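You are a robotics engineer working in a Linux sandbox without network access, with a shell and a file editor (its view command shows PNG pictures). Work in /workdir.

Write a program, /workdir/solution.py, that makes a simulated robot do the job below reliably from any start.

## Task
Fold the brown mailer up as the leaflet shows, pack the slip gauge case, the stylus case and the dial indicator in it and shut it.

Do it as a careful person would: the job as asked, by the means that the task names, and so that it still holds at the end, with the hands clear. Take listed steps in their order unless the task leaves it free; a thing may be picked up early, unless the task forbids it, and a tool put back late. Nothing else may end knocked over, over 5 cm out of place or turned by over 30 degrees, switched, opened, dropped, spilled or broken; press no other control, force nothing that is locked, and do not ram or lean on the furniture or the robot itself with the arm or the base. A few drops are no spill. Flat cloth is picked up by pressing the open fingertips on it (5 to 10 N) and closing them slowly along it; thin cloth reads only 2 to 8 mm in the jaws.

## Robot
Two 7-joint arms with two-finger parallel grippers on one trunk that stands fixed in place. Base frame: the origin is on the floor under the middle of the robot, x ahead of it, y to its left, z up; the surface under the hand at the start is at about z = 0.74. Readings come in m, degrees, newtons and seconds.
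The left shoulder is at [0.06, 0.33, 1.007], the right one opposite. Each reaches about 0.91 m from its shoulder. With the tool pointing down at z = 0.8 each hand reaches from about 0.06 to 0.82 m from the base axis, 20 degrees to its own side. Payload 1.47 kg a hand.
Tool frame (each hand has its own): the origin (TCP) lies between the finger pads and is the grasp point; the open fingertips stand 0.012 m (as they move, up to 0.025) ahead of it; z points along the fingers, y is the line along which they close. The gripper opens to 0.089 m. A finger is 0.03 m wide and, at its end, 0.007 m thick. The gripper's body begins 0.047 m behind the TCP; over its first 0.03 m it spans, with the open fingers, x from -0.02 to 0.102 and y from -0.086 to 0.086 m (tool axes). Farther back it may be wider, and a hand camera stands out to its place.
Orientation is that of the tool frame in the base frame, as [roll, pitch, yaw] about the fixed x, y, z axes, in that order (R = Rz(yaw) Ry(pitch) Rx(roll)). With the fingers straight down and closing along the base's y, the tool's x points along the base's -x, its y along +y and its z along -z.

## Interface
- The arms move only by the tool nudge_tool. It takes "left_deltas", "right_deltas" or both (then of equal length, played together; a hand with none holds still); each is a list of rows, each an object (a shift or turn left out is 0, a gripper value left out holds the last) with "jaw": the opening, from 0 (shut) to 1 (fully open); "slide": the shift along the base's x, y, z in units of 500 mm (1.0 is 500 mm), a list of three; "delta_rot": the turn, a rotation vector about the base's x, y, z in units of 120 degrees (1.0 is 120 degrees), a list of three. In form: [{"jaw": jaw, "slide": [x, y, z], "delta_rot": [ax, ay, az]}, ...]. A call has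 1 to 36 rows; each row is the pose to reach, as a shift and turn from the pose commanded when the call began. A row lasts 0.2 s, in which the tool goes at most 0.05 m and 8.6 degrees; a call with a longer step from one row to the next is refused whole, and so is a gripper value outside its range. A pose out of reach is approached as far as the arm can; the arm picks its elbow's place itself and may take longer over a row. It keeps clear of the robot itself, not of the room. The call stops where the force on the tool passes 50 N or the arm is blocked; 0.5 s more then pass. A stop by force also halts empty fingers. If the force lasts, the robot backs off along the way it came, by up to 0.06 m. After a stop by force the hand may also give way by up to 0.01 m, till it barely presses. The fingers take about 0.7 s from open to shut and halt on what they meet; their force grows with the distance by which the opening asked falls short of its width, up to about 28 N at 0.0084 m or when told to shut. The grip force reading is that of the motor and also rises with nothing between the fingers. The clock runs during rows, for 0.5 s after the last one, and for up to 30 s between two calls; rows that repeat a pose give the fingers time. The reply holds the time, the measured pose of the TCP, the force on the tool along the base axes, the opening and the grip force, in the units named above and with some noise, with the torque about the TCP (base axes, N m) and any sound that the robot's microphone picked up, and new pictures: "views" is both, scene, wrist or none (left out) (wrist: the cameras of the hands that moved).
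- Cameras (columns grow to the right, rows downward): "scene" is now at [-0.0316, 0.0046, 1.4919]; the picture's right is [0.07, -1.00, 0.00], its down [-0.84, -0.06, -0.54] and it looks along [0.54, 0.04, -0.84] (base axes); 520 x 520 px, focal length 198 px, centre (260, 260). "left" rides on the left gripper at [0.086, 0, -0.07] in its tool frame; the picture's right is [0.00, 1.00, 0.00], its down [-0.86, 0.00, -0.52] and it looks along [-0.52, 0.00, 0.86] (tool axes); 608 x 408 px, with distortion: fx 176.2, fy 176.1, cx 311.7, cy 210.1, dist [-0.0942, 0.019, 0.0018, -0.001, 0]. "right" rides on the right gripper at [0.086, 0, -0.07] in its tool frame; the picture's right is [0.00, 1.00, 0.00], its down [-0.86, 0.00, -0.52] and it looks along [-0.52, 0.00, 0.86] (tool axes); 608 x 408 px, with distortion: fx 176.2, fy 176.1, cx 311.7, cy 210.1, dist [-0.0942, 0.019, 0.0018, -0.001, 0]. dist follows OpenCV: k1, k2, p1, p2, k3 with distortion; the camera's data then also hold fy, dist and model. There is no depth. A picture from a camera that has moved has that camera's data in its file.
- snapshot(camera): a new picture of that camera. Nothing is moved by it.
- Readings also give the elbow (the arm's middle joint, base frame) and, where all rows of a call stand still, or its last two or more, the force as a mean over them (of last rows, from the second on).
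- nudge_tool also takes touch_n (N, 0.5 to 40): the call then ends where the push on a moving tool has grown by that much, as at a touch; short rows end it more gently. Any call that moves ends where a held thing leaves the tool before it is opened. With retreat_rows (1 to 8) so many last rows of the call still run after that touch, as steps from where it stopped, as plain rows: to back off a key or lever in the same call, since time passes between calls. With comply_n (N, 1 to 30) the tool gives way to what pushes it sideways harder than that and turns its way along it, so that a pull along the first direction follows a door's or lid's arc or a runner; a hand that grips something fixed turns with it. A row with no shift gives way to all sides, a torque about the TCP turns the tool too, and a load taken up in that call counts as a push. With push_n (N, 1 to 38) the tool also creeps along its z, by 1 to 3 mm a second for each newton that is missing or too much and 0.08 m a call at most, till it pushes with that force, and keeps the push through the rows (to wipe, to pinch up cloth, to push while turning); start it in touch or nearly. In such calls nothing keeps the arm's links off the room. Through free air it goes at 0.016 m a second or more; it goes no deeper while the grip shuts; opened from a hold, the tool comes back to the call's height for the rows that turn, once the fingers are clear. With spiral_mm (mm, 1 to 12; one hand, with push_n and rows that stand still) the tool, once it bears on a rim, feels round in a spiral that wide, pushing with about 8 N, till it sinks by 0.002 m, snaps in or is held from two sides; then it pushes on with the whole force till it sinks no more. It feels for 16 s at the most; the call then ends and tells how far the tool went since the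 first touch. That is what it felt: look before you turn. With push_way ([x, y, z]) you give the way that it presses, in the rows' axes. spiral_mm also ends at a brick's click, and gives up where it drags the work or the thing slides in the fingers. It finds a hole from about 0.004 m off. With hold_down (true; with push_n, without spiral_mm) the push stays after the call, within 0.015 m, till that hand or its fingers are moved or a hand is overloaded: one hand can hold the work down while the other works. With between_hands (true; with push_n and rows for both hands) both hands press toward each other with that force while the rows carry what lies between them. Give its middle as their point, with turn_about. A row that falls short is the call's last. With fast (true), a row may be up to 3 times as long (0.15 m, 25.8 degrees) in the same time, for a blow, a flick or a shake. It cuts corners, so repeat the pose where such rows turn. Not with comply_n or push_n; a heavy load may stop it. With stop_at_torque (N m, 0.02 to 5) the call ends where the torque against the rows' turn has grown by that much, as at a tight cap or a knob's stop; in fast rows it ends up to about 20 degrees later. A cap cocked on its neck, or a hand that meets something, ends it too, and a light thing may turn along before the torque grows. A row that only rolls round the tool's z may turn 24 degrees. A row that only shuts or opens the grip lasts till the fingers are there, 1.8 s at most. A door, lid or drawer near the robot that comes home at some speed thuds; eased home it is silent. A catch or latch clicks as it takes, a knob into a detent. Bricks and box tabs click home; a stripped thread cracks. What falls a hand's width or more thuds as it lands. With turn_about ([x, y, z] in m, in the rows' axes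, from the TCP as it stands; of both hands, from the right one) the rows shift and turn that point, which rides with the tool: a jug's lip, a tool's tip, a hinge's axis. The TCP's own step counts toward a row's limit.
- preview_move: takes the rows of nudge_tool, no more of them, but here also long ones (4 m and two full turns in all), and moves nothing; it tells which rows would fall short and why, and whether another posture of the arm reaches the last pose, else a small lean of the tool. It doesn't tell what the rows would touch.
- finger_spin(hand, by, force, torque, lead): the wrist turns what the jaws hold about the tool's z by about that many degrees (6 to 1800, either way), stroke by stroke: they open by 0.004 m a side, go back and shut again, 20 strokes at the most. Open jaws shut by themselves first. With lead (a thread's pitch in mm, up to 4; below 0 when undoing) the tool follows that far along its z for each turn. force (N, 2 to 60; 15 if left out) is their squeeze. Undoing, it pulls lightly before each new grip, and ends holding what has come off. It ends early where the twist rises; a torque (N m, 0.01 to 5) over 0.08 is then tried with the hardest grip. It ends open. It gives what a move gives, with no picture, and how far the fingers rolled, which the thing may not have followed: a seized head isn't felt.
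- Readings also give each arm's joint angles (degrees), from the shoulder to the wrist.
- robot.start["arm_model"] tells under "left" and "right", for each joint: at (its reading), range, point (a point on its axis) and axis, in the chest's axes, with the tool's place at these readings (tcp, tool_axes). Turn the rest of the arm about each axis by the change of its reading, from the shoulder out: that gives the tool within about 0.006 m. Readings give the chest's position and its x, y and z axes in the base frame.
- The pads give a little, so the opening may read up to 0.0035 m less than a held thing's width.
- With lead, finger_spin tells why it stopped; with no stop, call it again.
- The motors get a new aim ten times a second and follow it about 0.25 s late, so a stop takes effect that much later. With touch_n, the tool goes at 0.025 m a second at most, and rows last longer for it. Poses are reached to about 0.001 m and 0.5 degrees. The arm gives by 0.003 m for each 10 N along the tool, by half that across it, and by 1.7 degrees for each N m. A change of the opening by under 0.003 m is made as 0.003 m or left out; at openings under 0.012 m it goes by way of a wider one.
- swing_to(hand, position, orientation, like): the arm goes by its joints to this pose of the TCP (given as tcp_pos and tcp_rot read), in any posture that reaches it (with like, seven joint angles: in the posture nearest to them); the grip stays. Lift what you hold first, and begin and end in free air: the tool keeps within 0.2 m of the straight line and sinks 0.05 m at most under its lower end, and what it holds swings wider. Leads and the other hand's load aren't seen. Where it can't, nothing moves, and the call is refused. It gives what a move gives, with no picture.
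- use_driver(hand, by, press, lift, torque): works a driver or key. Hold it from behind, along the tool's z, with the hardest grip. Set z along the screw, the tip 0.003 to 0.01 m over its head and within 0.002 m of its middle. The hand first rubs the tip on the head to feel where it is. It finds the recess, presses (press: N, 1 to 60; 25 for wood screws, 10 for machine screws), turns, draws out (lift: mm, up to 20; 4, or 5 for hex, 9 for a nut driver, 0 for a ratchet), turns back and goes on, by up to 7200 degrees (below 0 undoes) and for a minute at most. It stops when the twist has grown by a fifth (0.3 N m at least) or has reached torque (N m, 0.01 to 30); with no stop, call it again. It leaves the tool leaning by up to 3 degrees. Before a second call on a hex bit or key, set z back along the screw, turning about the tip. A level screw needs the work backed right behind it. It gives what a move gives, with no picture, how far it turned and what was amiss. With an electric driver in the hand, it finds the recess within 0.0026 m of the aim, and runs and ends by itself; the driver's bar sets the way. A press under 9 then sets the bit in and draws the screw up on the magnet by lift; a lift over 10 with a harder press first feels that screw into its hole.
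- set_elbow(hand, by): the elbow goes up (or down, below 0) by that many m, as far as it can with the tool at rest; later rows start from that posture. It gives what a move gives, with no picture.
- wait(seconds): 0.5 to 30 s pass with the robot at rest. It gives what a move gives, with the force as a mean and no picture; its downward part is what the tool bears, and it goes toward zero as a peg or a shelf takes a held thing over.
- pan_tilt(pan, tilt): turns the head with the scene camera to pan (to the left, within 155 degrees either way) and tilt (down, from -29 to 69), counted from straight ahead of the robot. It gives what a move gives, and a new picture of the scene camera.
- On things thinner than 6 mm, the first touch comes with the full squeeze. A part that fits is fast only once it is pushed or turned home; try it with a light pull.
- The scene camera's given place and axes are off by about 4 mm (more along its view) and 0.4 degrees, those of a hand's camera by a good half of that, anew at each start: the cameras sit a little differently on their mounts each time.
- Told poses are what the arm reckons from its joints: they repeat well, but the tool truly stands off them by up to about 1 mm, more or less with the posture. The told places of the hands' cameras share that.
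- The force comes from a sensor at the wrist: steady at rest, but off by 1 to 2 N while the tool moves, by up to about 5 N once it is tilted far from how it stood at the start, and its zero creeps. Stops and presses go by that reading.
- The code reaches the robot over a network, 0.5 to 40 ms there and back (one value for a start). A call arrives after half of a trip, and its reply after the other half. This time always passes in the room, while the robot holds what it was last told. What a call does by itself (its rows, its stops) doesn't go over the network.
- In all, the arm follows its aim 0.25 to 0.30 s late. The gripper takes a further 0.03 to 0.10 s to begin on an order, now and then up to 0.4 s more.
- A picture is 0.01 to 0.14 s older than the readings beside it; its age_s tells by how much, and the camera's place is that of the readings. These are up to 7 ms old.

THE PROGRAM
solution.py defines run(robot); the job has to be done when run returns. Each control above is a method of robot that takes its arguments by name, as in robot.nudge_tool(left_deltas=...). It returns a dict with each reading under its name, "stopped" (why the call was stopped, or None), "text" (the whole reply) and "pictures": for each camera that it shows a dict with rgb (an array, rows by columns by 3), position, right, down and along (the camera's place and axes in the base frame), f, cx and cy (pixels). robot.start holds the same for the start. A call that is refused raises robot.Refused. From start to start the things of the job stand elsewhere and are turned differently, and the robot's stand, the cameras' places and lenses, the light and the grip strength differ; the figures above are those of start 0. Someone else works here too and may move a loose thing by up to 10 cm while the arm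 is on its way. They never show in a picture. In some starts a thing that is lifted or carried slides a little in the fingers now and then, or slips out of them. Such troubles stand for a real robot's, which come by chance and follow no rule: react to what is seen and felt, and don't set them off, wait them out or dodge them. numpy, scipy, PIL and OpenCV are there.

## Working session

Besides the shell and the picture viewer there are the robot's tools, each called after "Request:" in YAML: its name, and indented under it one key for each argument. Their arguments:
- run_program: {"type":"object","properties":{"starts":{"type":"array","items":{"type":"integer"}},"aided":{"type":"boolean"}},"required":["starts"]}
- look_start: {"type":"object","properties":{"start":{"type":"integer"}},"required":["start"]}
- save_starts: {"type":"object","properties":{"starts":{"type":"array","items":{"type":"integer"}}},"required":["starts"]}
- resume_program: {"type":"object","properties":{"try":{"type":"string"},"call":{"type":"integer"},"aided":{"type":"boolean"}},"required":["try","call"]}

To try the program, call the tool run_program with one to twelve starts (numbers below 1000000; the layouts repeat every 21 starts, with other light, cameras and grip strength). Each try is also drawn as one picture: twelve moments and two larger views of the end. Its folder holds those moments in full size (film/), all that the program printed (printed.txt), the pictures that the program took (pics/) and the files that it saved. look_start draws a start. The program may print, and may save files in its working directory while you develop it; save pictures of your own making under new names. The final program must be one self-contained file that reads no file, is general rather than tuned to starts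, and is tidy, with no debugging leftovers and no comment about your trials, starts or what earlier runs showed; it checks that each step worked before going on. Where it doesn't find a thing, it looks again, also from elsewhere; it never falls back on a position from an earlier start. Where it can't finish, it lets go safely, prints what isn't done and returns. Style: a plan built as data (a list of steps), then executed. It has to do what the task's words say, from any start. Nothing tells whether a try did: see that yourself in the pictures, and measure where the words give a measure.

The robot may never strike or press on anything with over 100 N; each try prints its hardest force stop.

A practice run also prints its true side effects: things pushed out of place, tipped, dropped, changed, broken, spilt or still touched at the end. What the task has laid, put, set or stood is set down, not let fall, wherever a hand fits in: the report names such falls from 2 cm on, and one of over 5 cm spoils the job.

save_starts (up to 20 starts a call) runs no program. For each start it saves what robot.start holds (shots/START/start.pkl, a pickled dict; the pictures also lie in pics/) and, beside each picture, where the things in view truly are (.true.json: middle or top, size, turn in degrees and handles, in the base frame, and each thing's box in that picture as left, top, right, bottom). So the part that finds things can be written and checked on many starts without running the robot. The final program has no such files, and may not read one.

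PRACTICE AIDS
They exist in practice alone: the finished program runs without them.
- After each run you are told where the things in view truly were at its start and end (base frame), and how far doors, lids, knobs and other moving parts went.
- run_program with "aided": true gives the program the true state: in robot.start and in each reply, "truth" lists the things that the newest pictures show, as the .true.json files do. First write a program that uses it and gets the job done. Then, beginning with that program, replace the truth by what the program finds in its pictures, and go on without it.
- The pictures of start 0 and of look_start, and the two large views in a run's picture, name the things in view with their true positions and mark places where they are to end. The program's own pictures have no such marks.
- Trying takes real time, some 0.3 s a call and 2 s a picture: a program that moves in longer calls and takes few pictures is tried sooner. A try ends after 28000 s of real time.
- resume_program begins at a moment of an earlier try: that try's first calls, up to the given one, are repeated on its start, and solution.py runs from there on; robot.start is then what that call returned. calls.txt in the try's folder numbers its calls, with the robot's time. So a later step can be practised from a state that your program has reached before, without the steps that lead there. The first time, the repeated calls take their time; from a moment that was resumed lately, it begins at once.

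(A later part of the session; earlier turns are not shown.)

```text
truly, parts that move: brown mailer right inner wall turns from 90 (shut) to 0 (open) degrees: 0 at the start, 0 to 109.3 on the way, 87.5 at the end; brown mailer right wall top turns from 90 (shut) to 0 (open) degrees: 0 at the start, 0 to 98.5 on the way, 92.1 at the end; brown mailer right outer wall turns from 90 (shut) to 0 (open) degrees: 0 at the start, 0 to 90.5 on the way, 89.6 at the end; brown mailer right front ear turns from 90 (shut) to 0 (open) degrees: -0 at the start, -0.7 to 172 on the way, 89.6 at the end; brown mailer left front ear turns from 90 (shut) to 0 (open) degrees: -0 at the start, -0.7 to 172 on the way, 89.5 at the end; brown mailer front wall turns from 90 (shut) to 0 (open) degrees: 0 at the start, 0 to 134.6 on the way, 89.2 at the end; brown mailer left outer wall turns from 90 (shut) to 0 (open) degrees: 0 at the start, 0 to 90.4 on the way, 89.6 at the end; brown mailer right back ear turns from 90 (shut) to 0 (open) degrees: 0 at the start, -6.3 to 172 on the way, 89.6 at the end
The mailer is folded, packed and shut.

start 221: the program ran to its end; ended at 656 s after 374 calls; force stops 0; side effects: none; picture: runs/069_start221/film.png
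truly, at the start (base frame, m): brown mailer middle [0.482, -0.116, 0.741], turned -82.0 degrees; slip gauge case middle [0.65, -0.44, 0.749], turned 90.0 degrees; brown mailer inside top [0.486, -0.116, 0.743], turned -82.0 degrees; stylus case middle [0.662, -0.304, 0.748], turned 13.0 degrees; dial indicator middle [0.615, 0.178, 0.748], turned 77.0 degrees; brown mailer left inner wall middle [0.455, 0.084, 0.741], turned to 0.0 degrees (shut 90.0, open 0.0); brown mailer left wall top middle [0.459, 0.049, 0.741], turned to 0.0 degrees (shut 90.0, open 0.0); brown mailer left back ear middle [0.557, 0.017, 0.741], turned to 0.0 degrees (shut 90.0, open 0.0); brown mailer left outer wall middle [0.464, 0.013, 0.741], turned to 0.0 degrees (shut 90.0, open 0.0); brown mailer left lid wing middle [0.652, 0.019, 0.741], turned to 0.0 degrees (shut 90.0, open 0.0); brown mailer left front ear middle [0.374, -0.008, 0.741], turned to -0.0 degrees (shut 90.0, open 0.0); brown mailer back wall middle [0.575, -0.104, 0.741], turned to -0.0 degrees (shut 90.0, open 0.0); brown mailer right front ear middle [0.407, -0.25, 0.741], turned to -0.0 degrees (shut 90.0, open 0.0); brown mailer right wall top middle [0.505, -0.282, 0.741], turned to 0.0 degrees (shut 90.0, open 0.0); brown mailer right outer wall middle [0.5, -0.246, 0.741], turned to 0.0 degrees (shut 90.0, open 0.0); brown mailer right inner wall middle [0.509, -0.317, 0.741], turned to 0.0 degrees (shut 90.0, open 0.0)
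truly, at the end (base frame, m): brown mailer right wall top middle [0.5, -0.135, 0.806], turned to 93.1 degrees (shut 90.0, open 0.0); brown mailer left wall top middle [0.501, 0.055, 0.806], turned to 92.6 degrees (shut 90.0, open 0.0); brown mailer right lid wing middle [0.5, -0.127, 0.78], turned to 88.3 degrees (shut 90.0, open 0.0); brown mailer left lid wing middle [0.501, 0.048, 0.78], turned to 89.1 degrees (shut 90.0, open 0.0); brown mailer right outer wall middle [0.5, -0.138, 0.774], turned to 89.6 degrees (shut 90.0, open 0.0); brown mailer left outer wall middle [0.501, 0.059, 0.774], turned to 89.6 degrees (shut 90.0, open 0.0); brown mailer right inner wall middle [0.5, -0.132, 0.774], turned to 87.0 degrees (shut 90.0, open 0.0); brown mailer left inner wall middle [0.501, 0.052, 0.774], turned to 86.7 degrees (shut 90.0, open 0.0); brown mailer lid middle [0.501, -0.04, 0.804], turned to 91.0 degrees (shut 90.0, open 0.0); brown mailer front wall middle [0.438, -0.039, 0.774], turned to 89.2 degrees (shut 90.0, open 0.0); brown mailer tuck flap middle [0.441, -0.039, 0.773], turned to 88.6 degrees (shut 90.0, open 0.0); brown mailer back wall middle [0.561, -0.04, 0.774], turned to 91.2 degrees (shut 90.0, open 0.0); leaflet middle [0.848, 0.281, 0.873], turned -87.0 degrees
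truly, parts that move: brown mailer left inner wall turns from 90 (shut) to 0 (open) degrees: 0 at the start, 0 to 109.5 on the way, 86.7 at the end; brown mailer left wall top turns from 90 (shut) to 0 (open) degrees: 0 at the start, -0.8 to 99.5 on the way, 92.6 at the end; brown mailer left back ear turns from 90 (shut) to 0 (open) degrees: 0 at the start, -6.6 to 172 on the way, 89.6 at the end; brown mailer left outer wall turns from 90 (shut) to 0 (open) degrees: 0 at the start, -0.2 to 90.4 on the way, 89.6 at the end; brown mailer left lid wing turns from 90 (shut) to 0 (open) degrees: 0 at the start, -4.9 to 91.1 on the way, 89.1 at the end; brown mailer left front ear turns from 90 (shut) to 0 (open) degrees: -0 at the start, -0.6 to 172 on the way, 89.5 at the end; brown mailer back wall turns from 90 (shut) to 0 (open) degrees: -0 at the start, -0.4 to 91.2 on the way, 91.2 at the end; brown mailer right front ear turns from 90 (shut) to 0 (open) degrees: -0 at the start, -0.6 to 172 on the way, 89.5 at the end
Could not fold the front wall up: the front wall does not stay up.
The mailer is folded, packed and shut.

start 222: the program ran to its end; ended at 682 s after 379 calls; force stops 0; side effects: none; picture: runs/069_start222/film.png
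truly, at the start (base frame, m): brown mailer middle [0.588, 0.067, 0.741], turned 100.0 degrees; slip gauge case middle [0.625, -0.296, 0.749], turned 166.0 degrees; brown mailer inside top [0.584, 0.066, 0.743], turned 100.0 degrees; stylus case middle [0.482, -0.221, 0.748], turned 147.0 degrees; dial indicator middle [0.559, 0.422, 0.748], turned 74.0 degrees; brown mailer right back ear middle [0.476, 0.171, 0.741], turned to 0.0 degrees (shut 90.0, open 0.0); brown mailer right wall top middle [0.559, 0.231, 0.741], turned to 0.0 degrees (shut 90.0, open 0.0); brown mailer right outer wall middle [0.565, 0.196, 0.741], turned to 0.0 degrees (shut 90.0, open 0.0); brown mailer right inner wall middle [0.553, 0.266, 0.741], turned to 0.0 degrees (shut 90.0, open 0.0); brown mailer right lid wing middle [0.384, 0.144, 0.741], turned to 0.0 degrees (shut 90.0, open 0.0); brown mailer back wall middle [0.496, 0.05, 0.741], turned to -0.0 degrees (shut 90.0, open 0.0); brown mailer right front ear middle [0.658, 0.204, 0.741], turned to -0.0 degrees (shut 90.0, open 0.0); brown mailer lid middle [0.405, 0.034, 0.741], turned to -0.0 degrees (shut 90.0, open 0.0); brown mailer left lid wing middle [0.423, -0.075, 0.741], turned to 0.0 degrees (shut 90.0, open 0.0); brown mailer front wall middle [0.681, 0.083, 0.741], turned to 0.0 degrees (shut 90.0, open 0.0); brown mailer left back ear middle [0.518, -0.07, 0.741], turned to 0.0 degrees (shut 90.0, open 0.0)
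truly, at the end (base frame, m): brown mailer left wall top middle [0.501, 0.085, 0.806], turned to 90.6 degrees (shut 90.0, open 0.0); brown mailer right wall top middle [0.498, -0.105, 0.806], turned to 91.3 degrees (shut 90.0, open 0.0); brown mailer left lid wing middle [0.501, 0.077, 0.78], turned to 89.1 degrees (shut 90.0, open 0.0); brown mailer right lid wing middle [0.499, -0.098, 0.78], turned to 88.5 degrees (shut 90.0, open 0.0); brown mailer left outer wall middle [0.501, 0.088, 0.774], turned to 89.6 degrees (shut 90.0, open 0.0); brown mailer right outer wall middle [0.498, -0.109, 0.774], turned to 89.6 degrees (shut 90.0, open 0.0); brown mailer left inner wall middle [0.501, 0.081, 0.774], turned to 88.8 degrees (shut 90.0, open 0.0); brown mailer right inner wall middle [0.498, -0.102, 0.774], turned to 88.6 degrees (shut 90.0, open 0.0); brown mailer lid middle [0.5, -0.01, 0.804], turned to 91.0 degrees (shut 90.0, open 0.0); brown mailer front wall middle [0.437, -0.009, 0.774], turned to 89.2 degrees (shut 90.0, open 0.0); brown mailer tuck flap middle [0.44, -0.01, 0.773], turned to 88.6 degrees (shut 90.0, open 0.0); brown mailer back wall middle [0.56, -0.011, 0.774], turned to 91.2 degrees (shut 90.0, open 0.0)
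truly, parts that move: brown mailer right back ear turns from 90 (shut) to 0 (open) degrees: 0 at the start, -6.5 to 172 on the way, 89.5 at the end; brown mailer right wall top turns from 90 (shut) to 0 (open) degrees: 0 at the start, 0 to 98.6 on the way, 91.3 at the end; brown mailer right outer wall turns from 90 (shut) to 0 (open) degrees: 0 at the start, 0 to 90.4 on the way, 89.6 at the end; brown mailer right inner wall turns from 90 (shut) to 0 (open) degrees: 0 at the start, 0 to 109.2 on the way, 88.6 at the end; brown mailer right lid wing turns from 90 (shut) to 0 (open) degrees: 0 at the start, -4.2 to 90.7 on the way, 88.5 at the end; brown mailer back wall turns from 90 (shut) to 0 (open) degrees: -0 at the start, -0 to 91.2 on the way, 91.2 at the end; brown mailer right front ear turns from 90 (shut) to 0 (open) degrees: -0 at the start, -1.4 to 172 on the way, 89.5 at the end; brown mailer lid turns from 90 (shut) to 0 (open) degrees: -0 at the start, -2.7 to 91 on the way, 91 at the end
Could not pack the slip gauge case: the slip gauge case slipped out of the fingers.
The mailer is folded, packed and shut.

start 223: the program ran to its end; ended at 601 s after 328 calls; force stops 0; side effects: none; picture: runs/069_start223/film.png
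truly, at the start (base frame, m): brown mailer middle [0.443, -0.08, 0.741], turned -112.0 degrees; slip gauge case middle [0.448, -0.427, 0.749], turned 70.0 degrees; brown mailer inside top [0.447, -0.081, 0.743], turned -112.0 degrees; stylus case middle [0.651, -0.335, 0.748], turned 172.0 degrees; dial indicator middle [0.432, 0.229, 0.748], turned -171.0 degrees; brown mailer left front ear middle [0.404, 0.069, 0.741], turned to -0.0 degrees (shut 90.0, open 0.0); brown mailer front wall middle [0.357, -0.044, 0.741], turned to 0.0 degrees (shut 90.0, open 0.0); brown mailer right inner wall middle [0.367, -0.267, 0.741], turned to 0.0 degrees (shut 90.0, open 0.0); brown mailer left outer wall middle [0.493, 0.041, 0.741], turned to 0.0 degrees (shut 90.0, open 0.0); brown mailer left wall top middle [0.506, 0.075, 0.741], turned to 0.0 degrees (shut 90.0, open 0.0); brown mailer right wall top middle [0.38, -0.234, 0.741], turned to 0.0 degrees (shut 90.0, open 0.0); brown mailer left inner wall middle [0.52, 0.107, 0.741], turned to 0.0 degrees (shut 90.0, open 0.0); brown mailer right back ear middle [0.483, -0.228, 0.741], turned to 0.0 degrees (shut 90.0, open 0.0); brown mailer right outer wall middle [0.394, -0.201, 0.741], turned to 0.0 degrees (shut 90.0, open 0.0); brown mailer left back ear middle [0.576, -0.002, 0.741], turned to 0.0 degrees (shut 90.0, open 0.0); brown mailer right lid wing middle [0.575, -0.254, 0.741], turned to 0.0 degrees (shut 90.0, open 0.0)
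truly, at the end (base frame, m): brown mailer left wall top middle [0.469, 0.026, 0.806], turned to 91.6 degrees (shut 90.0, open 0.0); brown mailer right wall top middle [0.469, -0.164, 0.806], turned to 92.3 degrees (shut 90.0, open 0.0); brown mailer left lid wing middle [0.47, 0.019, 0.78], turned to 89.1 degrees (shut 90.0, open 0.0); brown mailer right lid wing middle [0.47, -0.156, 0.78], turned to 89.1 degrees (shut 90.0, open 0.0); brown mailer left outer wall middle [0.469, 0.03, 0.774], turned to 89.6 degrees (shut 90.0, open 0.0); brown mailer right outer wall middle [0.469, -0.167, 0.774], turned to 89.6 degrees (shut 90.0, open 0.0); brown mailer left inner wall middle [0.469, 0.023, 0.774], turned to 87.8 degrees (shut 90.0, open 0.0); brown mailer right inner wall middle [0.469, -0.16, 0.774], turned to 87.1 degrees (shut 90.0, open 0.0); brown mailer lid middle [0.469, -0.069, 0.804], turned to 91.0 degrees (shut 90.0, open 0.0); brown mailer front wall middle [0.407, -0.069, 0.774], turned to 89.2 degrees (shut 90.0, open 0.0); brown mailer tuck flap middle [0.41, -0.069, 0.773], turned to 88.6 degrees (shut 90.0, open 0.0); brown mailer back wall middle [0.53, -0.069, 0.774], turned to 91.2 degrees (shut 90.0, open 0.0); leaflet middle [0.757, 0.319, 0.873], turned -100.0 degrees
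truly, parts that move: brown mailer left front ear turns from 90 (shut) to 0 (open) degrees: -0 at the start, -0.3 to 172 on the way, 89.5 at the end; brown mailer front wall turns from 90 (shut) to 0 (open) degrees: 0 at the start, 0 to 134 on the way, 89.2 at the end; brown mailer right inner wall turns from 90 (shut) to 0 (open) degrees: 0 at the start, -0.1 to 104.8 on the way, 87.1 at the end; brown mailer left outer wall turns from 90 (shut) to 0 (open) degrees: 0 at the start, -0.3 to 90.4 on the way, 89.6 at the end; brown mailer left wall top turns from 90 (shut) to 0 (open) degrees: 0 at the start, -0.7 to 98.4 on the way, 91.6 at the end; brown mailer right wall top turns from 90 (shut) to 0 (open) degrees: 0 at the start, 0 to 98.7 on the way, 92.3 at the end; brown mailer left inner wall turns from 90 (shut) to 0 (open) degrees: 0 at the start, 0 to 109.1 on the way, 87.8 at the end; brown mailer right back ear turns from 90 (shut) to 0 (open) degrees: 0 at the start, -6.6 to 172 on the way, 89.6 at the end
The mailer is folded, packed and shut.

start 224: the program ran to its end; ended at 566 s after 323 calls; force stops 0; side effects: none; picture: runs/069_start224/film.png
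truly, at the start (base frame, m): brown mailer middle [0.484, 0.007, 0.741], turned -98.0 degrees; slip gauge case middle [0.777, -0.346, 0.749], turned -138.0 degrees; brown mailer inside top [0.488, 0.007, 0.743], turned -98.0 degrees; stylus case middle [0.447, -0.288, 0.748], turned -54.0 degrees; dial indicator middle [0.523, 0.336, 0.748], turned -25.0 degrees; brown mailer left front ear middle [0.41, 0.141, 0.741], turned to -0.0 degrees (shut 90.0, open 0.0); brown mailer left wall top middle [0.508, 0.172, 0.741], turned to 0.0 degrees (shut 90.0, open 0.0); brown mailer left outer wall middle [0.503, 0.137, 0.741], turned to 0.0 degrees (shut 90.0, open 0.0); brown mailer left inner wall middle [0.513, 0.207, 0.741], turned to 0.0 degrees (shut 90.0, open 0.0); brown mailer front wall middle [0.391, 0.02, 0.741], turned to 0.0 degrees (shut 90.0, open 0.0); brown mailer left back ear middle [0.593, 0.115, 0.741], turned to 0.0 degrees (shut 90.0, open 0.0); brown mailer right inner wall middle [0.455, -0.193, 0.741], turned to 0.0 degrees (shut 90.0, open 0.0); brown mailer right wall top middle [0.46, -0.158, 0.741], turned to 0.0 degrees (shut 90.0, open 0.0); brown mailer right outer wall middle [0.465, -0.123, 0.741], turned to 0.0 degrees (shut 90.0, open 0.0); brown mailer right front ear middle [0.375, -0.101, 0.741], turned to -0.0 degrees (shut 90.0, open 0.0); brown mailer back wall middle [0.577, -0.006, 0.741], turned to -0.0 degrees (shut 90.0, open 0.0)
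truly, at the end (base frame, m): brown mailer right wall top middle [0.495, -0.106, 0.806], turned to 93.1 degrees (shut 90.0, open 0.0); brown mailer left wall top middle [0.496, 0.085, 0.806], turned to 92.7 degrees (shut 90.0, open 0.0); brown mailer right lid wing middle [0.495, -0.099, 0.78], turned to 88.0 degrees (shut 90.0, open 0.0); brown mailer left lid wing middle [0.496, 0.077, 0.78], turned to 89.1 degrees (shut 90.0, open 0.0); brown mailer right outer wall middle [0.495, -0.109, 0.774], turned to 89.6 degrees (shut 90.0, open 0.0); brown mailer left outer wall middle [0.496, 0.088, 0.774], turned to 89.6 degrees (shut 90.0, open 0.0); brown mailer right inner wall middle [0.495, -0.103, 0.774], turned to 87.3 degrees (shut 90.0, open 0.0); brown mailer left inner wall middle [0.496, 0.081, 0.774], turned to 86.7 degrees (shut 90.0, open 0.0); brown mailer lid middle [0.496, -0.011, 0.804], turned to 91.1 degrees (shut 90.0, open 0.0); brown mailer front wall middle [0.433, -0.01, 0.774], turned to 89.2 degrees (shut 90.0, open 0.0); brown mailer tuck flap middle [0.436, -0.01, 0.773], turned to 88.6 degrees (shut 90.0, open 0.0); brown mailer back wall middle [0.556, -0.011, 0.774], turned to 91.2 degrees (shut 90.0, open 0.0)
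truly, parts that move: brown mailer left front ear turns from 90 (shut) to 0 (open) degrees: -0 at the start, -0.6 to 172 on the way, 89.5 at the end; brown mailer left wall top turns from 90 (shut) to 0 (open) degrees: 0 at the start, -0.7 to 98.7 on the way, 92.7 at the end; brown mailer left outer wall turns from 90 (shut) to 0 (open) degrees: 0 at the start, -0.2 to 90.4 on the way, 89.6 at the end; brown mailer left inner wall turns from 90 (shut) to 0 (open) degrees: 0 at the start, 0 to 108.7 on the way, 86.7 at the end; brown mailer front wall turns from 90 (shut) to 0 (open) degrees: 0 at the start, 0 to 134.5 on the way, 89.2 at the end; brown mailer left back ear turns from 90 (shut) to 0 (open) degrees: 0 at the start, -5.7 to 172 on the way, 89.6 at the end; brown mailer right inner wall turns from 90 (shut) to 0 (open) degrees: 0 at the start, 0 to 109.3 on the way, 87.3 at the end; brown mailer right wall top turns from 90 (shut) to 0 (open) degrees: 0 at the start, 0 to 98.4 on the way, 93.1 at the end
The mailer is folded, packed and shut.

start 225: the program ran to its end; ended at 656 s after 367 calls; force stops 0; side effects: none; picture: runs/069_start225/film.png
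truly, at the start (base frame, m): brown mailer middle [0.513, -0.209, 0.741], turned -37.0 degrees; slip gauge case middle [0.39, -0.479, 0.749], turned 18.0 degrees; brown mailer inside top [0.516, -0.206, 0.743], turned -37.0 degrees; stylus case middle [0.513, -0.457, 0.748], turned -119.0 degrees; dial indicator middle [0.588, 0.229, 0.748], turned 53.0 degrees; brown mailer right front ear middle [0.554, -0.358, 0.741], turned to -0.0 degrees (shut 90.0, open 0.0); brown mailer left back ear middle [0.472, -0.061, 0.741], turned to 0.0 degrees (shut 90.0, open 0.0); brown mailer left lid wing middle [0.539, 0.007, 0.741], turned to 0.0 degrees (shut 90.0, open 0.0); brown mailer front wall middle [0.456, -0.284, 0.741], turned to 0.0 degrees (shut 90.0, open 0.0); brown mailer left wall top middle [0.381, -0.108, 0.741], turned to 0.0 degrees (shut 90.0, open 0.0); brown mailer left outer wall middle [0.409, -0.13, 0.741], turned to 0.0 degrees (shut 90.0, open 0.0); brown mailer left inner wall middle [0.353, -0.087, 0.741], turned to 0.0 degrees (shut 90.0, open 0.0); brown mailer back wall middle [0.571, -0.135, 0.741], turned to -0.0 degrees (shut 90.0, open 0.0); brown mailer lid middle [0.627, -0.061, 0.741], turned to -0.0 degrees (shut 90.0, open 0.0); brown mailer right outer wall middle [0.617, -0.289, 0.741], turned to 0.0 degrees (shut 90.0, open 0.0); brown mailer right wall top middle [0.646, -0.311, 0.741], turned to 0.0 degrees (shut 90.0, open 0.0)
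truly, at the end (base frame, m): brown mailer left wall top middle [0.492, 0.084, 0.806], turned to 91.0 degrees (shut 90.0, open 0.0); brown mailer right wall top middle [0.487, -0.107, 0.807], turned to 88.4 degrees (shut 90.0, open 0.0); brown mailer left lid wing middle [0.493, 0.076, 0.78], turned to 89.1 degrees (shut 90.0, open 0.0); brown mailer left outer wall middle [0.492, 0.087, 0.774], turned to 89.6 degrees (shut 90.0, open 0.0); brown mailer right lid wing middle [0.488, -0.099, 0.78], turned to 88.9 degrees (shut 90.0, open 0.0); brown mailer left inner wall middle [0.492, 0.08, 0.774], turned to 88.3 degrees (shut 90.0, open 0.0); brown mailer right outer wall middle [0.487, -0.11, 0.774], turned to 89.6 degrees (shut 90.0, open 0.0); brown mailer right inner wall middle [0.487, -0.103, 0.775], turned to 91.1 degrees (shut 90.0, open 0.0); brown mailer lid middle [0.49, -0.011, 0.804], turned to 91.0 degrees (shut 90.0, open 0.0); brown mailer front wall middle [0.428, -0.01, 0.774], turned to 89.2 degrees (shut 90.0, open 0.0); brown mailer tuck flap middle [0.431, -0.01, 0.773], turned to 88.6 degrees (shut 90.0, open 0.0); brown mailer back wall middle [0.551, -0.013, 0.774], turned to 91.2 degrees (shut 90.0, open 0.0)
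truly, parts that move: brown mailer right front ear turns from 90 (shut) to 0 (open) degrees: -0 at the start, -0.8 to 172 on the way, 89.5 at the end; brown mailer left back ear turns from 90 (shut) to 0 (open) degrees: 0 at the start, -6 to 172 on the way, 89.5 at the end; brown mailer left lid wing turns from 90 (shut) to 0 (open) degrees: 0 at the start, -4.9 to 90.2 on the way, 89.1 at the end; brown mailer front wall turns from 90 (shut) to 0 (open) degrees: 0 at the start, 0 to 134.7 on the way, 89.2 at the end; brown mailer left wall top turns from 90 (shut) to 0 (open) degrees: 0 at the start, -0.8 to 99 on the way, 91 at the end; brown mailer left outer wall turns from 90 (shut) to 0 (open) degrees: 0 at the start, -0.1 to 90.4 on the way, 89.6 at the end; brown mailer left inner wall turns from 90 (shut) to 0 (open) degrees: 0 at the start, 0 to 109.8 on the way, 88.3 at the end; brown mailer back wall turns from 90 (shut) to 0 (open) degrees: -0 at the start, -0.1 to 91.3 on the way, 91.2 at the end
Could not set the walls square: the walls do not come upright.
The mailer is folded, packed and shut.

start 226: the program ran to its end; ended at 587 s after 324 calls; force stops 0; side effects: none; picture: runs/069_start226/film.png
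truly, at the start (base frame, m): brown mailer middle [0.472, -0.034, 0.741], turned -62.0 degrees; slip gauge case middle [0.474, -0.425, 0.749], turned -122.0 degrees; brown mailer inside top [0.475, -0.032, 0.743], turned -62.0 degrees; stylus case middle [0.718, -0.181, 0.748], turned -82.0 degrees; dial indicator middle [0.566, 0.279, 0.748], turned -180.0 degrees; brown mailer right front ear middle [0.448, -0.186, 0.741], turned to -0.0 degrees (shut 90.0, open 0.0); brown mailer left wall top middle [0.393, 0.113, 0.741], turned to 0.0 degrees (shut 90.0, open 0.0); brown mailer left inner wall middle [0.377, 0.144, 0.741], turned to 0.0 degrees (shut 90.0, open 0.0); brown mailer left back ear middle [0.496, 0.118, 0.741], turned to 0.0 degrees (shut 90.0, open 0.0); brown mailer left outer wall middle [0.41, 0.082, 0.741], turned to 0.0 degrees (shut 90.0, open 0.0); brown mailer front wall middle [0.389, -0.078, 0.741], turned to 0.0 degrees (shut 90.0, open 0.0); brown mailer right outer wall middle [0.534, -0.149, 0.741], turned to 0.0 degrees (shut 90.0, open 0.0); brown mailer right wall top middle [0.551, -0.181, 0.741], turned to 0.0 degrees (shut 90.0, open 0.0); brown mailer right inner wall middle [0.567, -0.212, 0.741], turned to 0.0 degrees (shut 90.0, open 0.0); brown mailer left lid wing middle [0.585, 0.153, 0.741], turned to 0.0 degrees (shut 90.0, open 0.0); brown mailer left front ear middle [0.332, 0.03, 0.741], turned to -0.0 degrees (shut 90.0, open 0.0)
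truly, at the end (base frame, m): brown mailer right wall top middle [0.492, -0.104, 0.806], turned to 91.9 degrees (shut 90.0, open 0.0); brown mailer left wall top middle [0.494, 0.087, 0.806], turned to 92.5 degrees (shut 90.0, open 0.0); brown mailer right lid wing middle [0.493, -0.096, 0.78], turned to 89.1 degrees (shut 90.0, open 0.0); brown mailer left lid wing middle [0.495, 0.079, 0.78], turned to 89.1 degrees (shut 90.0, open 0.0); brown mailer right outer wall middle [0.492, -0.107, 0.774], turned to 89.6 degrees (shut 90.0, open 0.0); brown mailer left outer wall middle [0.495, 0.09, 0.774], turned to 89.6 degrees (shut 90.0, open 0.0); brown mailer right inner wall middle [0.492, -0.1, 0.774], turned to 87.5 degrees (shut 90.0, open 0.0); brown mailer left inner wall middle [0.494, 0.083, 0.774], turned to 86.8 degrees (shut 90.0, open 0.0); brown mailer lid middle [0.494, -0.009, 0.804], turned to 91.0 degrees (shut 90.0, open 0.0); brown mailer front wall middle [0.431, -0.008, 0.774], turned to 89.2 degrees (shut 90.0, open 0.0); brown mailer tuck flap middle [0.434, -0.008, 0.773], turned to 88.6 degrees (shut 90.0, open 0.0); brown mailer back wall middle [0.554, -0.009, 0.774], turned to 91.2 degrees (shut 90.0, open 0.0)
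truly, parts that move: brown mailer right front ear turns from 90 (shut) to 0 (open) degrees: -0 at the start, -0.1 to 172 on the way, 89.7 at the end; brown mailer left wall top turns from 90 (shut) to 0 (open) degrees: 0 at the start, -0.8 to 99.3 on the way, 92.5 at the end; brown mailer left inner wall turns from 90 (shut) to 0 (open) degrees: 0 at the start, 0 to 108.9 on the way, 86.8 at the end; brown mailer left back ear turns from 90 (shut) to 0 (open) degrees: 0 at the start, -6.4 to 172 on the way, 89.6 at the end; brown mailer left outer wall turns from 90 (shut) to 0 (open) degrees: 0 at the start, -0.1 to 90.4 on the way, 89.6 at the end; brown mailer front wall turns from 90 (shut) to 0 (open) degrees: 0 at the start, 0 to 132.9 on the way, 89.2 at the end; brown mailer right outer wall turns from 90 (shut) to 0 (open) degrees: 0 at the start, 0 to 90.4 on the way, 89.6 at the end; brown mailer right wall top turns from 90 (shut) to 0 (open) degrees: 0 at the start, 0 to 98 on the way, 91.9 at the end
The mailer is folded, packed and shut.

start 227: the program ran to its end; ended at 612 s after 336 calls; force stops 0; side effects: none; picture: runs/069_start227/film.png
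truly, at the start (base frame, m): brown mailer middle [0.558, -0.029, 0.741], turned -78.0 degrees; slip gauge case middle [0.476, -0.322, 0.749], turned 85.0 degrees; brown mailer inside top [0.562, -0.028, 0.743], turned -78.0 degrees; stylus case middle [0.711, -0.361, 0.748], turned -52.0 degrees; dial indicator middle [0.615, 0.32, 0.748], turned 42.0 degrees; brown mailer left front ear middle [0.442, 0.072, 0.741], turned to -0.0 degrees (shut 90.0, open 0.0); brown mailer left wall top middle [0.523, 0.134, 0.741], turned to 0.0 degrees (shut 90.0, open 0.0); brown mailer left inner wall middle [0.516, 0.169, 0.741], turned to 0.0 degrees (shut 90.0, open 0.0); brown mailer left outer wall middle [0.531, 0.099, 0.741], turned to 0.0 degrees (shut 90.0, open 0.0); brown mailer front wall middle [0.466, -0.048, 0.741], turned to 0.0 degrees (shut 90.0, open 0.0); brown mailer left back ear middle [0.623, 0.11, 0.741], turned to 0.0 degrees (shut 90.0, open 0.0); brown mailer right inner wall middle [0.6, -0.226, 0.741], turned to 0.0 degrees (shut 90.0, open 0.0); brown mailer right front ear middle [0.493, -0.168, 0.741], turned to -0.0 degrees (shut 90.0, open 0.0); brown mailer back wall middle [0.65, -0.009, 0.741], turned to -0.0 degrees (shut 90.0, open 0.0); brown mailer right wall top middle [0.593, -0.192, 0.741], turned to 0.0 degrees (shut 90.0, open 0.0); brown mailer right outer wall middle [0.585, -0.157, 0.741], turned to 0.0 degrees (shut 90.0, open 0.0)
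truly, at the end (base frame, m): brown mailer right wall top middle [0.496, -0.107, 0.806], turned to 92.3 degrees (shut 90.0, open 0.0); brown mailer left wall top middle [0.494, 0.083, 0.806], turned to 91.2 degrees (shut 90.0, open 0.0); brown mailer right lid wing middle [0.496, -0.099, 0.78], turned to 88.3 degrees (shut 90.0, open 0.0); brown mailer left lid wing middle [0.495, 0.076, 0.78], turned to 89.1 degrees (shut 90.0, open 0.0); brown mailer right outer wall middle [0.496, -0.11, 0.774], turned to 89.6 degrees (shut 90.0, open 0.0); brown mailer left outer wall middle [0.494, 0.087, 0.774], turned to 89.6 degrees (shut 90.0, open 0.0); brown mailer right inner wall middle [0.496, -0.103, 0.774], turned to 87.7 degrees (shut 90.0, open 0.0); brown mailer left inner wall middle [0.494, 0.08, 0.774], turned to 88.1 degrees (shut 90.0, open 0.0); brown mailer lid middle [0.495, -0.012, 0.804], turned to 91.0 degrees (shut 90.0, open 0.0); brown mailer front wall middle [0.433, -0.012, 0.774], turned to 89.2 degrees (shut 90.0, open 0.0); brown mailer tuck flap middle [0.436, -0.012, 0.773], turned to 88.6 degrees (shut 90.0, open 0.0); brown mailer back wall middle [0.556, -0.011, 0.774], turned to 91.2 degrees (shut 90.0, open 0.0)
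truly, parts that move: brown mailer left front ear turns from 90 (shut) to 0 (open) degrees: -0 at the start, -0.1 to 172 on the way, 89.5 at the end; brown mailer left wall top turns from 90 (shut) to 0 (open) degrees: 0 at the start, -0.7 to 98.5 on the way, 91.2 at the end; brown mailer left inner wall turns from 90 (shut) to 0 (open) degrees: 0 at the start, 0 to 108.6 on the way, 88.1 at the end; brown mailer left outer wall turns from 90 (shut) to 0 (open) degrees: 0 at the start, -0.1 to 90.4 on the way, 89.6 at the end; brown mailer front wall turns from 90 (shut) to 0 (open) degrees: 0 at the start, -2.5 to 134.1 on the way, 89.2 at the end; brown mailer left back ear turns from 90 (shut) to 0 (open) degrees: 0 at the start, -6.8 to 172 on the way, 89.5 at the end; brown mailer right inner wall turns from 90 (shut) to 0 (open) degrees: 0 at the start, 0 to 109.2 on the way, 87.7 at the end; brown mailer right front ear turns from 90 (shut) to 0 (open) degrees: -0 at the start, -0.1 to 172 on the way, 89.6 at the end
The mailer is folded, packed and shut.

start 228: the program ran to its end; ended at 659 s after 371 calls; force stops 0; side effects: none; picture: runs/069_start228/film.png
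truly, at the start (base frame, m): brown mailer middle [0.676, 0.031, 0.741], turned 91.0 degrees; slip gauge case middle [0.567, -0.349, 0.749], turned -31.0 degrees; brown mailer inside top [0.672, 0.031, 0.743], turned 91.0 degrees; stylus case middle [0.521, -0.255, 0.748], turned -136.0 degrees; dial indicator middle [0.644, 0.37, 0.748], turned 126.0 degrees; brown mailer left lid wing middle [0.491, -0.084, 0.741], turned to 0.0 degrees (shut 90.0, open 0.0); brown mailer left back ear middle [0.586, -0.093, 0.741], turned to 0.0 degrees (shut 90.0, open 0.0); brown mailer left inner wall middle [0.68, -0.171, 0.741], turned to 0.0 degrees (shut 90.0, open 0.0); brown mailer left wall top middle [0.679, -0.135, 0.741], turned to 0.0 degrees (shut 90.0, open 0.0); brown mailer left outer wall middle [0.679, -0.1, 0.741], turned to 0.0 degrees (shut 90.0, open 0.0); brown mailer right lid wing middle [0.486, 0.138, 0.741], turned to 0.0 degrees (shut 90.0, open 0.0); brown mailer right back ear middle [0.58, 0.152, 0.741], turned to 0.0 degrees (shut 90.0, open 0.0); brown mailer tuck flap middle [0.401, 0.025, 0.741], turned to -0.0 degrees (shut 90.0, open 0.0); brown mailer lid middle [0.489, 0.027, 0.741], turned to -0.0 degrees (shut 90.0, open 0.0); brown mailer back wall middle [0.582, 0.029, 0.741], turned to -0.0 degrees (shut 90.0, open 0.0); brown mailer left front ear middle [0.771, -0.089, 0.741], turned to -0.0 degrees (shut 90.0, open 0.0)
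truly, at the end (base frame, m): brown mailer left wall top middle [0.5, 0.085, 0.806], turned to 93.0 degrees (shut 90.0, open 0.0); brown mailer right wall top middle [0.499, -0.105, 0.806], turned to 92.7 degrees (shut 90.0, open 0.0); brown mailer left lid wing middle [0.5, 0.077, 0.78], turned to 89.1 degrees (shut 90.0, open 0.0); brown mailer right lid wing middle [0.499, -0.098, 0.78], turned to 88.0 degrees (shut 90.0, open 0.0); brown mailer left outer wall middle [0.5, 0.088, 0.774], turned to 89.6 degrees (shut 90.0, open 0.0); brown mailer right outer wall middle [0.499, -0.109, 0.774], turned to 89.6 degrees (shut 90.0, open 0.0); brown mailer left inner wall middle [0.5, 0.081, 0.774], turned to 86.4 degrees (shut 90.0, open 0.0); brown mailer right inner wall middle [0.499, -0.102, 0.774], turned to 87.6 degrees (shut 90.0, open 0.0); brown mailer lid middle [0.5, -0.01, 0.804], turned to 91.1 degrees (shut 90.0, open 0.0); brown mailer front wall middle [0.437, -0.01, 0.774], turned to 89.2 degrees (shut 90.0, open 0.0); brown mailer tuck flap middle [0.441, -0.01, 0.773], turned to 88.6 degrees (shut 90.0, open 0.0); brown mailer back wall middle [0.56, -0.011, 0.774], turned to 91.1 degrees (shut 90.0, open 0.0)
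truly, parts that move: brown mailer left lid wing turns from 90 (shut) to 0 (open) degrees: 0 at the start, -5 to 91 on the way, 89.1 at the end; brown mailer left back ear turns from 90 (shut) to 0 (open) degrees: 0 at the start, -6.5 to 172 on the way, 89.6 at the end; brown mailer left inner wall turns from 90 (shut) to 0 (open) degrees: 0 at the start, 0 to 103.5 on the way, 86.4 at the end; brown mailer left wall top turns from 90 (shut) to 0 (open) degrees: 0 at the start, -0.7 to 99.2 on the way, 93 at the end; brown mailer left outer wall turns from 90 (shut) to 0 (open) degrees: 0 at the start, -0.2 to 90.4 on the way, 89.6 at the end; brown mailer right lid wing turns from 90 (shut) to 0 (open) degrees: 0 at the start, -5 to 90.9 on the way, 88 at the end; brown mailer right back ear turns from 90 (shut) to 0 (open) degrees: 0 at the start, -6.5 to 172 on the way, 89.7 at the end; brown mailer tuck flap turns from 90 (shut) to 0 (open) degrees: -0 at the start, -0 to 122.5 on the way, 88.6 at the end
The mailer is folded, packed and shut.

start 229: the program ran to its end; ended at 593 s after 322 calls; force stops 0; side effects: none; picture: runs/069_start229/film.png
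truly, at the start (base frame, m): brown mailer middle [0.468, 0.047, 0.741], turned -113.0 degrees; slip gauge case middle [0.515, -0.344, 0.749], turned -144.0 degrees; brown mailer inside top [0.472, 0.045, 0.743], turned -113.0 degrees; stylus case middle [0.626, -0.238, 0.748], turned -114.0 degrees; dial indicator middle [0.599, 0.403, 0.748], turned 37.0 degrees; brown mailer left front ear middle [0.431, 0.196, 0.741], turned to -0.0 degrees (shut 90.0, open 0.0); brown mailer left outer wall middle [0.52, 0.167, 0.741], turned to 0.0 degrees (shut 90.0, open 0.0); brown mailer left wall top middle [0.534, 0.2, 0.741], turned to 0.0 degrees (shut 90.0, open 0.0); brown mailer left inner wall middle [0.548, 0.233, 0.741], turned to 0.0 degrees (shut 90.0, open 0.0); brown mailer front wall middle [0.382, 0.084, 0.741], turned to 0.0 degrees (shut 90.0, open 0.0); brown mailer left back ear middle [0.602, 0.123, 0.741], turned to 0.0 degrees (shut 90.0, open 0.0); brown mailer right inner wall middle [0.389, -0.139, 0.741], turned to 0.0 degrees (shut 90.0, open 0.0); brown mailer right wall top middle [0.403, -0.106, 0.741], turned to 0.0 degrees (shut 90.0, open 0.0); brown mailer right outer wall middle [0.417, -0.073, 0.741], turned to 0.0 degrees (shut 90.0, open 0.0); brown mailer right back ear middle [0.505, -0.102, 0.741], turned to 0.0 degrees (shut 90.0, open 0.0); brown mailer back wall middle [0.555, 0.01, 0.741], turned to -0.0 degrees (shut 90.0, open 0.0)
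truly, at the end (base frame, m): brown mailer left wall top middle [0.505, 0.088, 0.806], turned to 92.4 degrees (shut 90.0, open 0.0); brown mailer right wall top middle [0.5, -0.102, 0.807], turned to 90.1 degrees (shut 90.0, open 0.0); brown mailer left lid wing middle [0.505, 0.08, 0.78], turned to 89.1 degrees (shut 90.0, open 0.0); brown mailer left outer wall middle [0.505, 0.091, 0.774], turned to 89.6 degrees (shut 90.0, open 0.0); brown mailer right lid wing middle [0.5, -0.095, 0.78], turned to 89.0 degrees (shut 90.0, open 0.0); brown mailer right outer wall middle [0.5, -0.106, 0.774], turned to 89.6 degrees (shut 90.0, open 0.0); brown mailer left inner wall middle [0.505, 0.084, 0.774], turned to 87.0 degrees (shut 90.0, open 0.0); brown mailer right inner wall middle [0.5, -0.099, 0.774], turned to 89.3 degrees (shut 90.0, open 0.0); brown mailer lid middle [0.503, -0.007, 0.804], turned to 91.1 degrees (shut 90.0, open 0.0); brown mailer front wall middle [0.441, -0.006, 0.774], turned to 89.2 degrees (shut 90.0, open 0.0); brown mailer tuck flap middle [0.444, -0.006, 0.773], turned to 88.6 degrees (shut 90.0, open 0.0); brown mailer back wall middle [0.563, -0.009, 0.774], turned to 91.2 degrees (shut 90.0, open 0.0)
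truly, parts that move: brown mailer left front ear turns from 90 (shut) to 0 (open) degrees: -0 at the start, -1.4 to 172 on the way, 89.5 at the end; brown mailer left outer wall turns from 90 (shut) to 0 (open) degrees: 0 at the start, -0.1 to 90.4 on the way, 89.6 at the end; brown mailer left wall top turns from 90 (shut) to 0 (open) degrees: 0 at the start, -0.7 to 99.2 on the way, 92.4 at the end; brown mailer left inner wall turns from 90 (shut) to 0 (open) degrees: 0 at the start, 0 to 106.9 on the way, 87 at the end; brown mailer front wall turns from 90 (shut) to 0 (open) degrees: 0 at the start, 0 to 135.1 on the way, 89.2 at the end; brown mailer left back ear turns from 90 (shut) to 0 (open) degrees: 0 at the start, -6.1 to 172 on the way, 89.6 at the end; brown mailer right inner wall turns from 90 (shut) to 0 (open) degrees: 0 at the start, 0 to 109.5 on the way, 89.3 at the end; brown mailer right wall top turns from 90 (shut) to 0 (open) degrees: 0 at the start, 0 to 96.1 on the way, 90.1 at the end
The mailer is folded, packed and shut.
```

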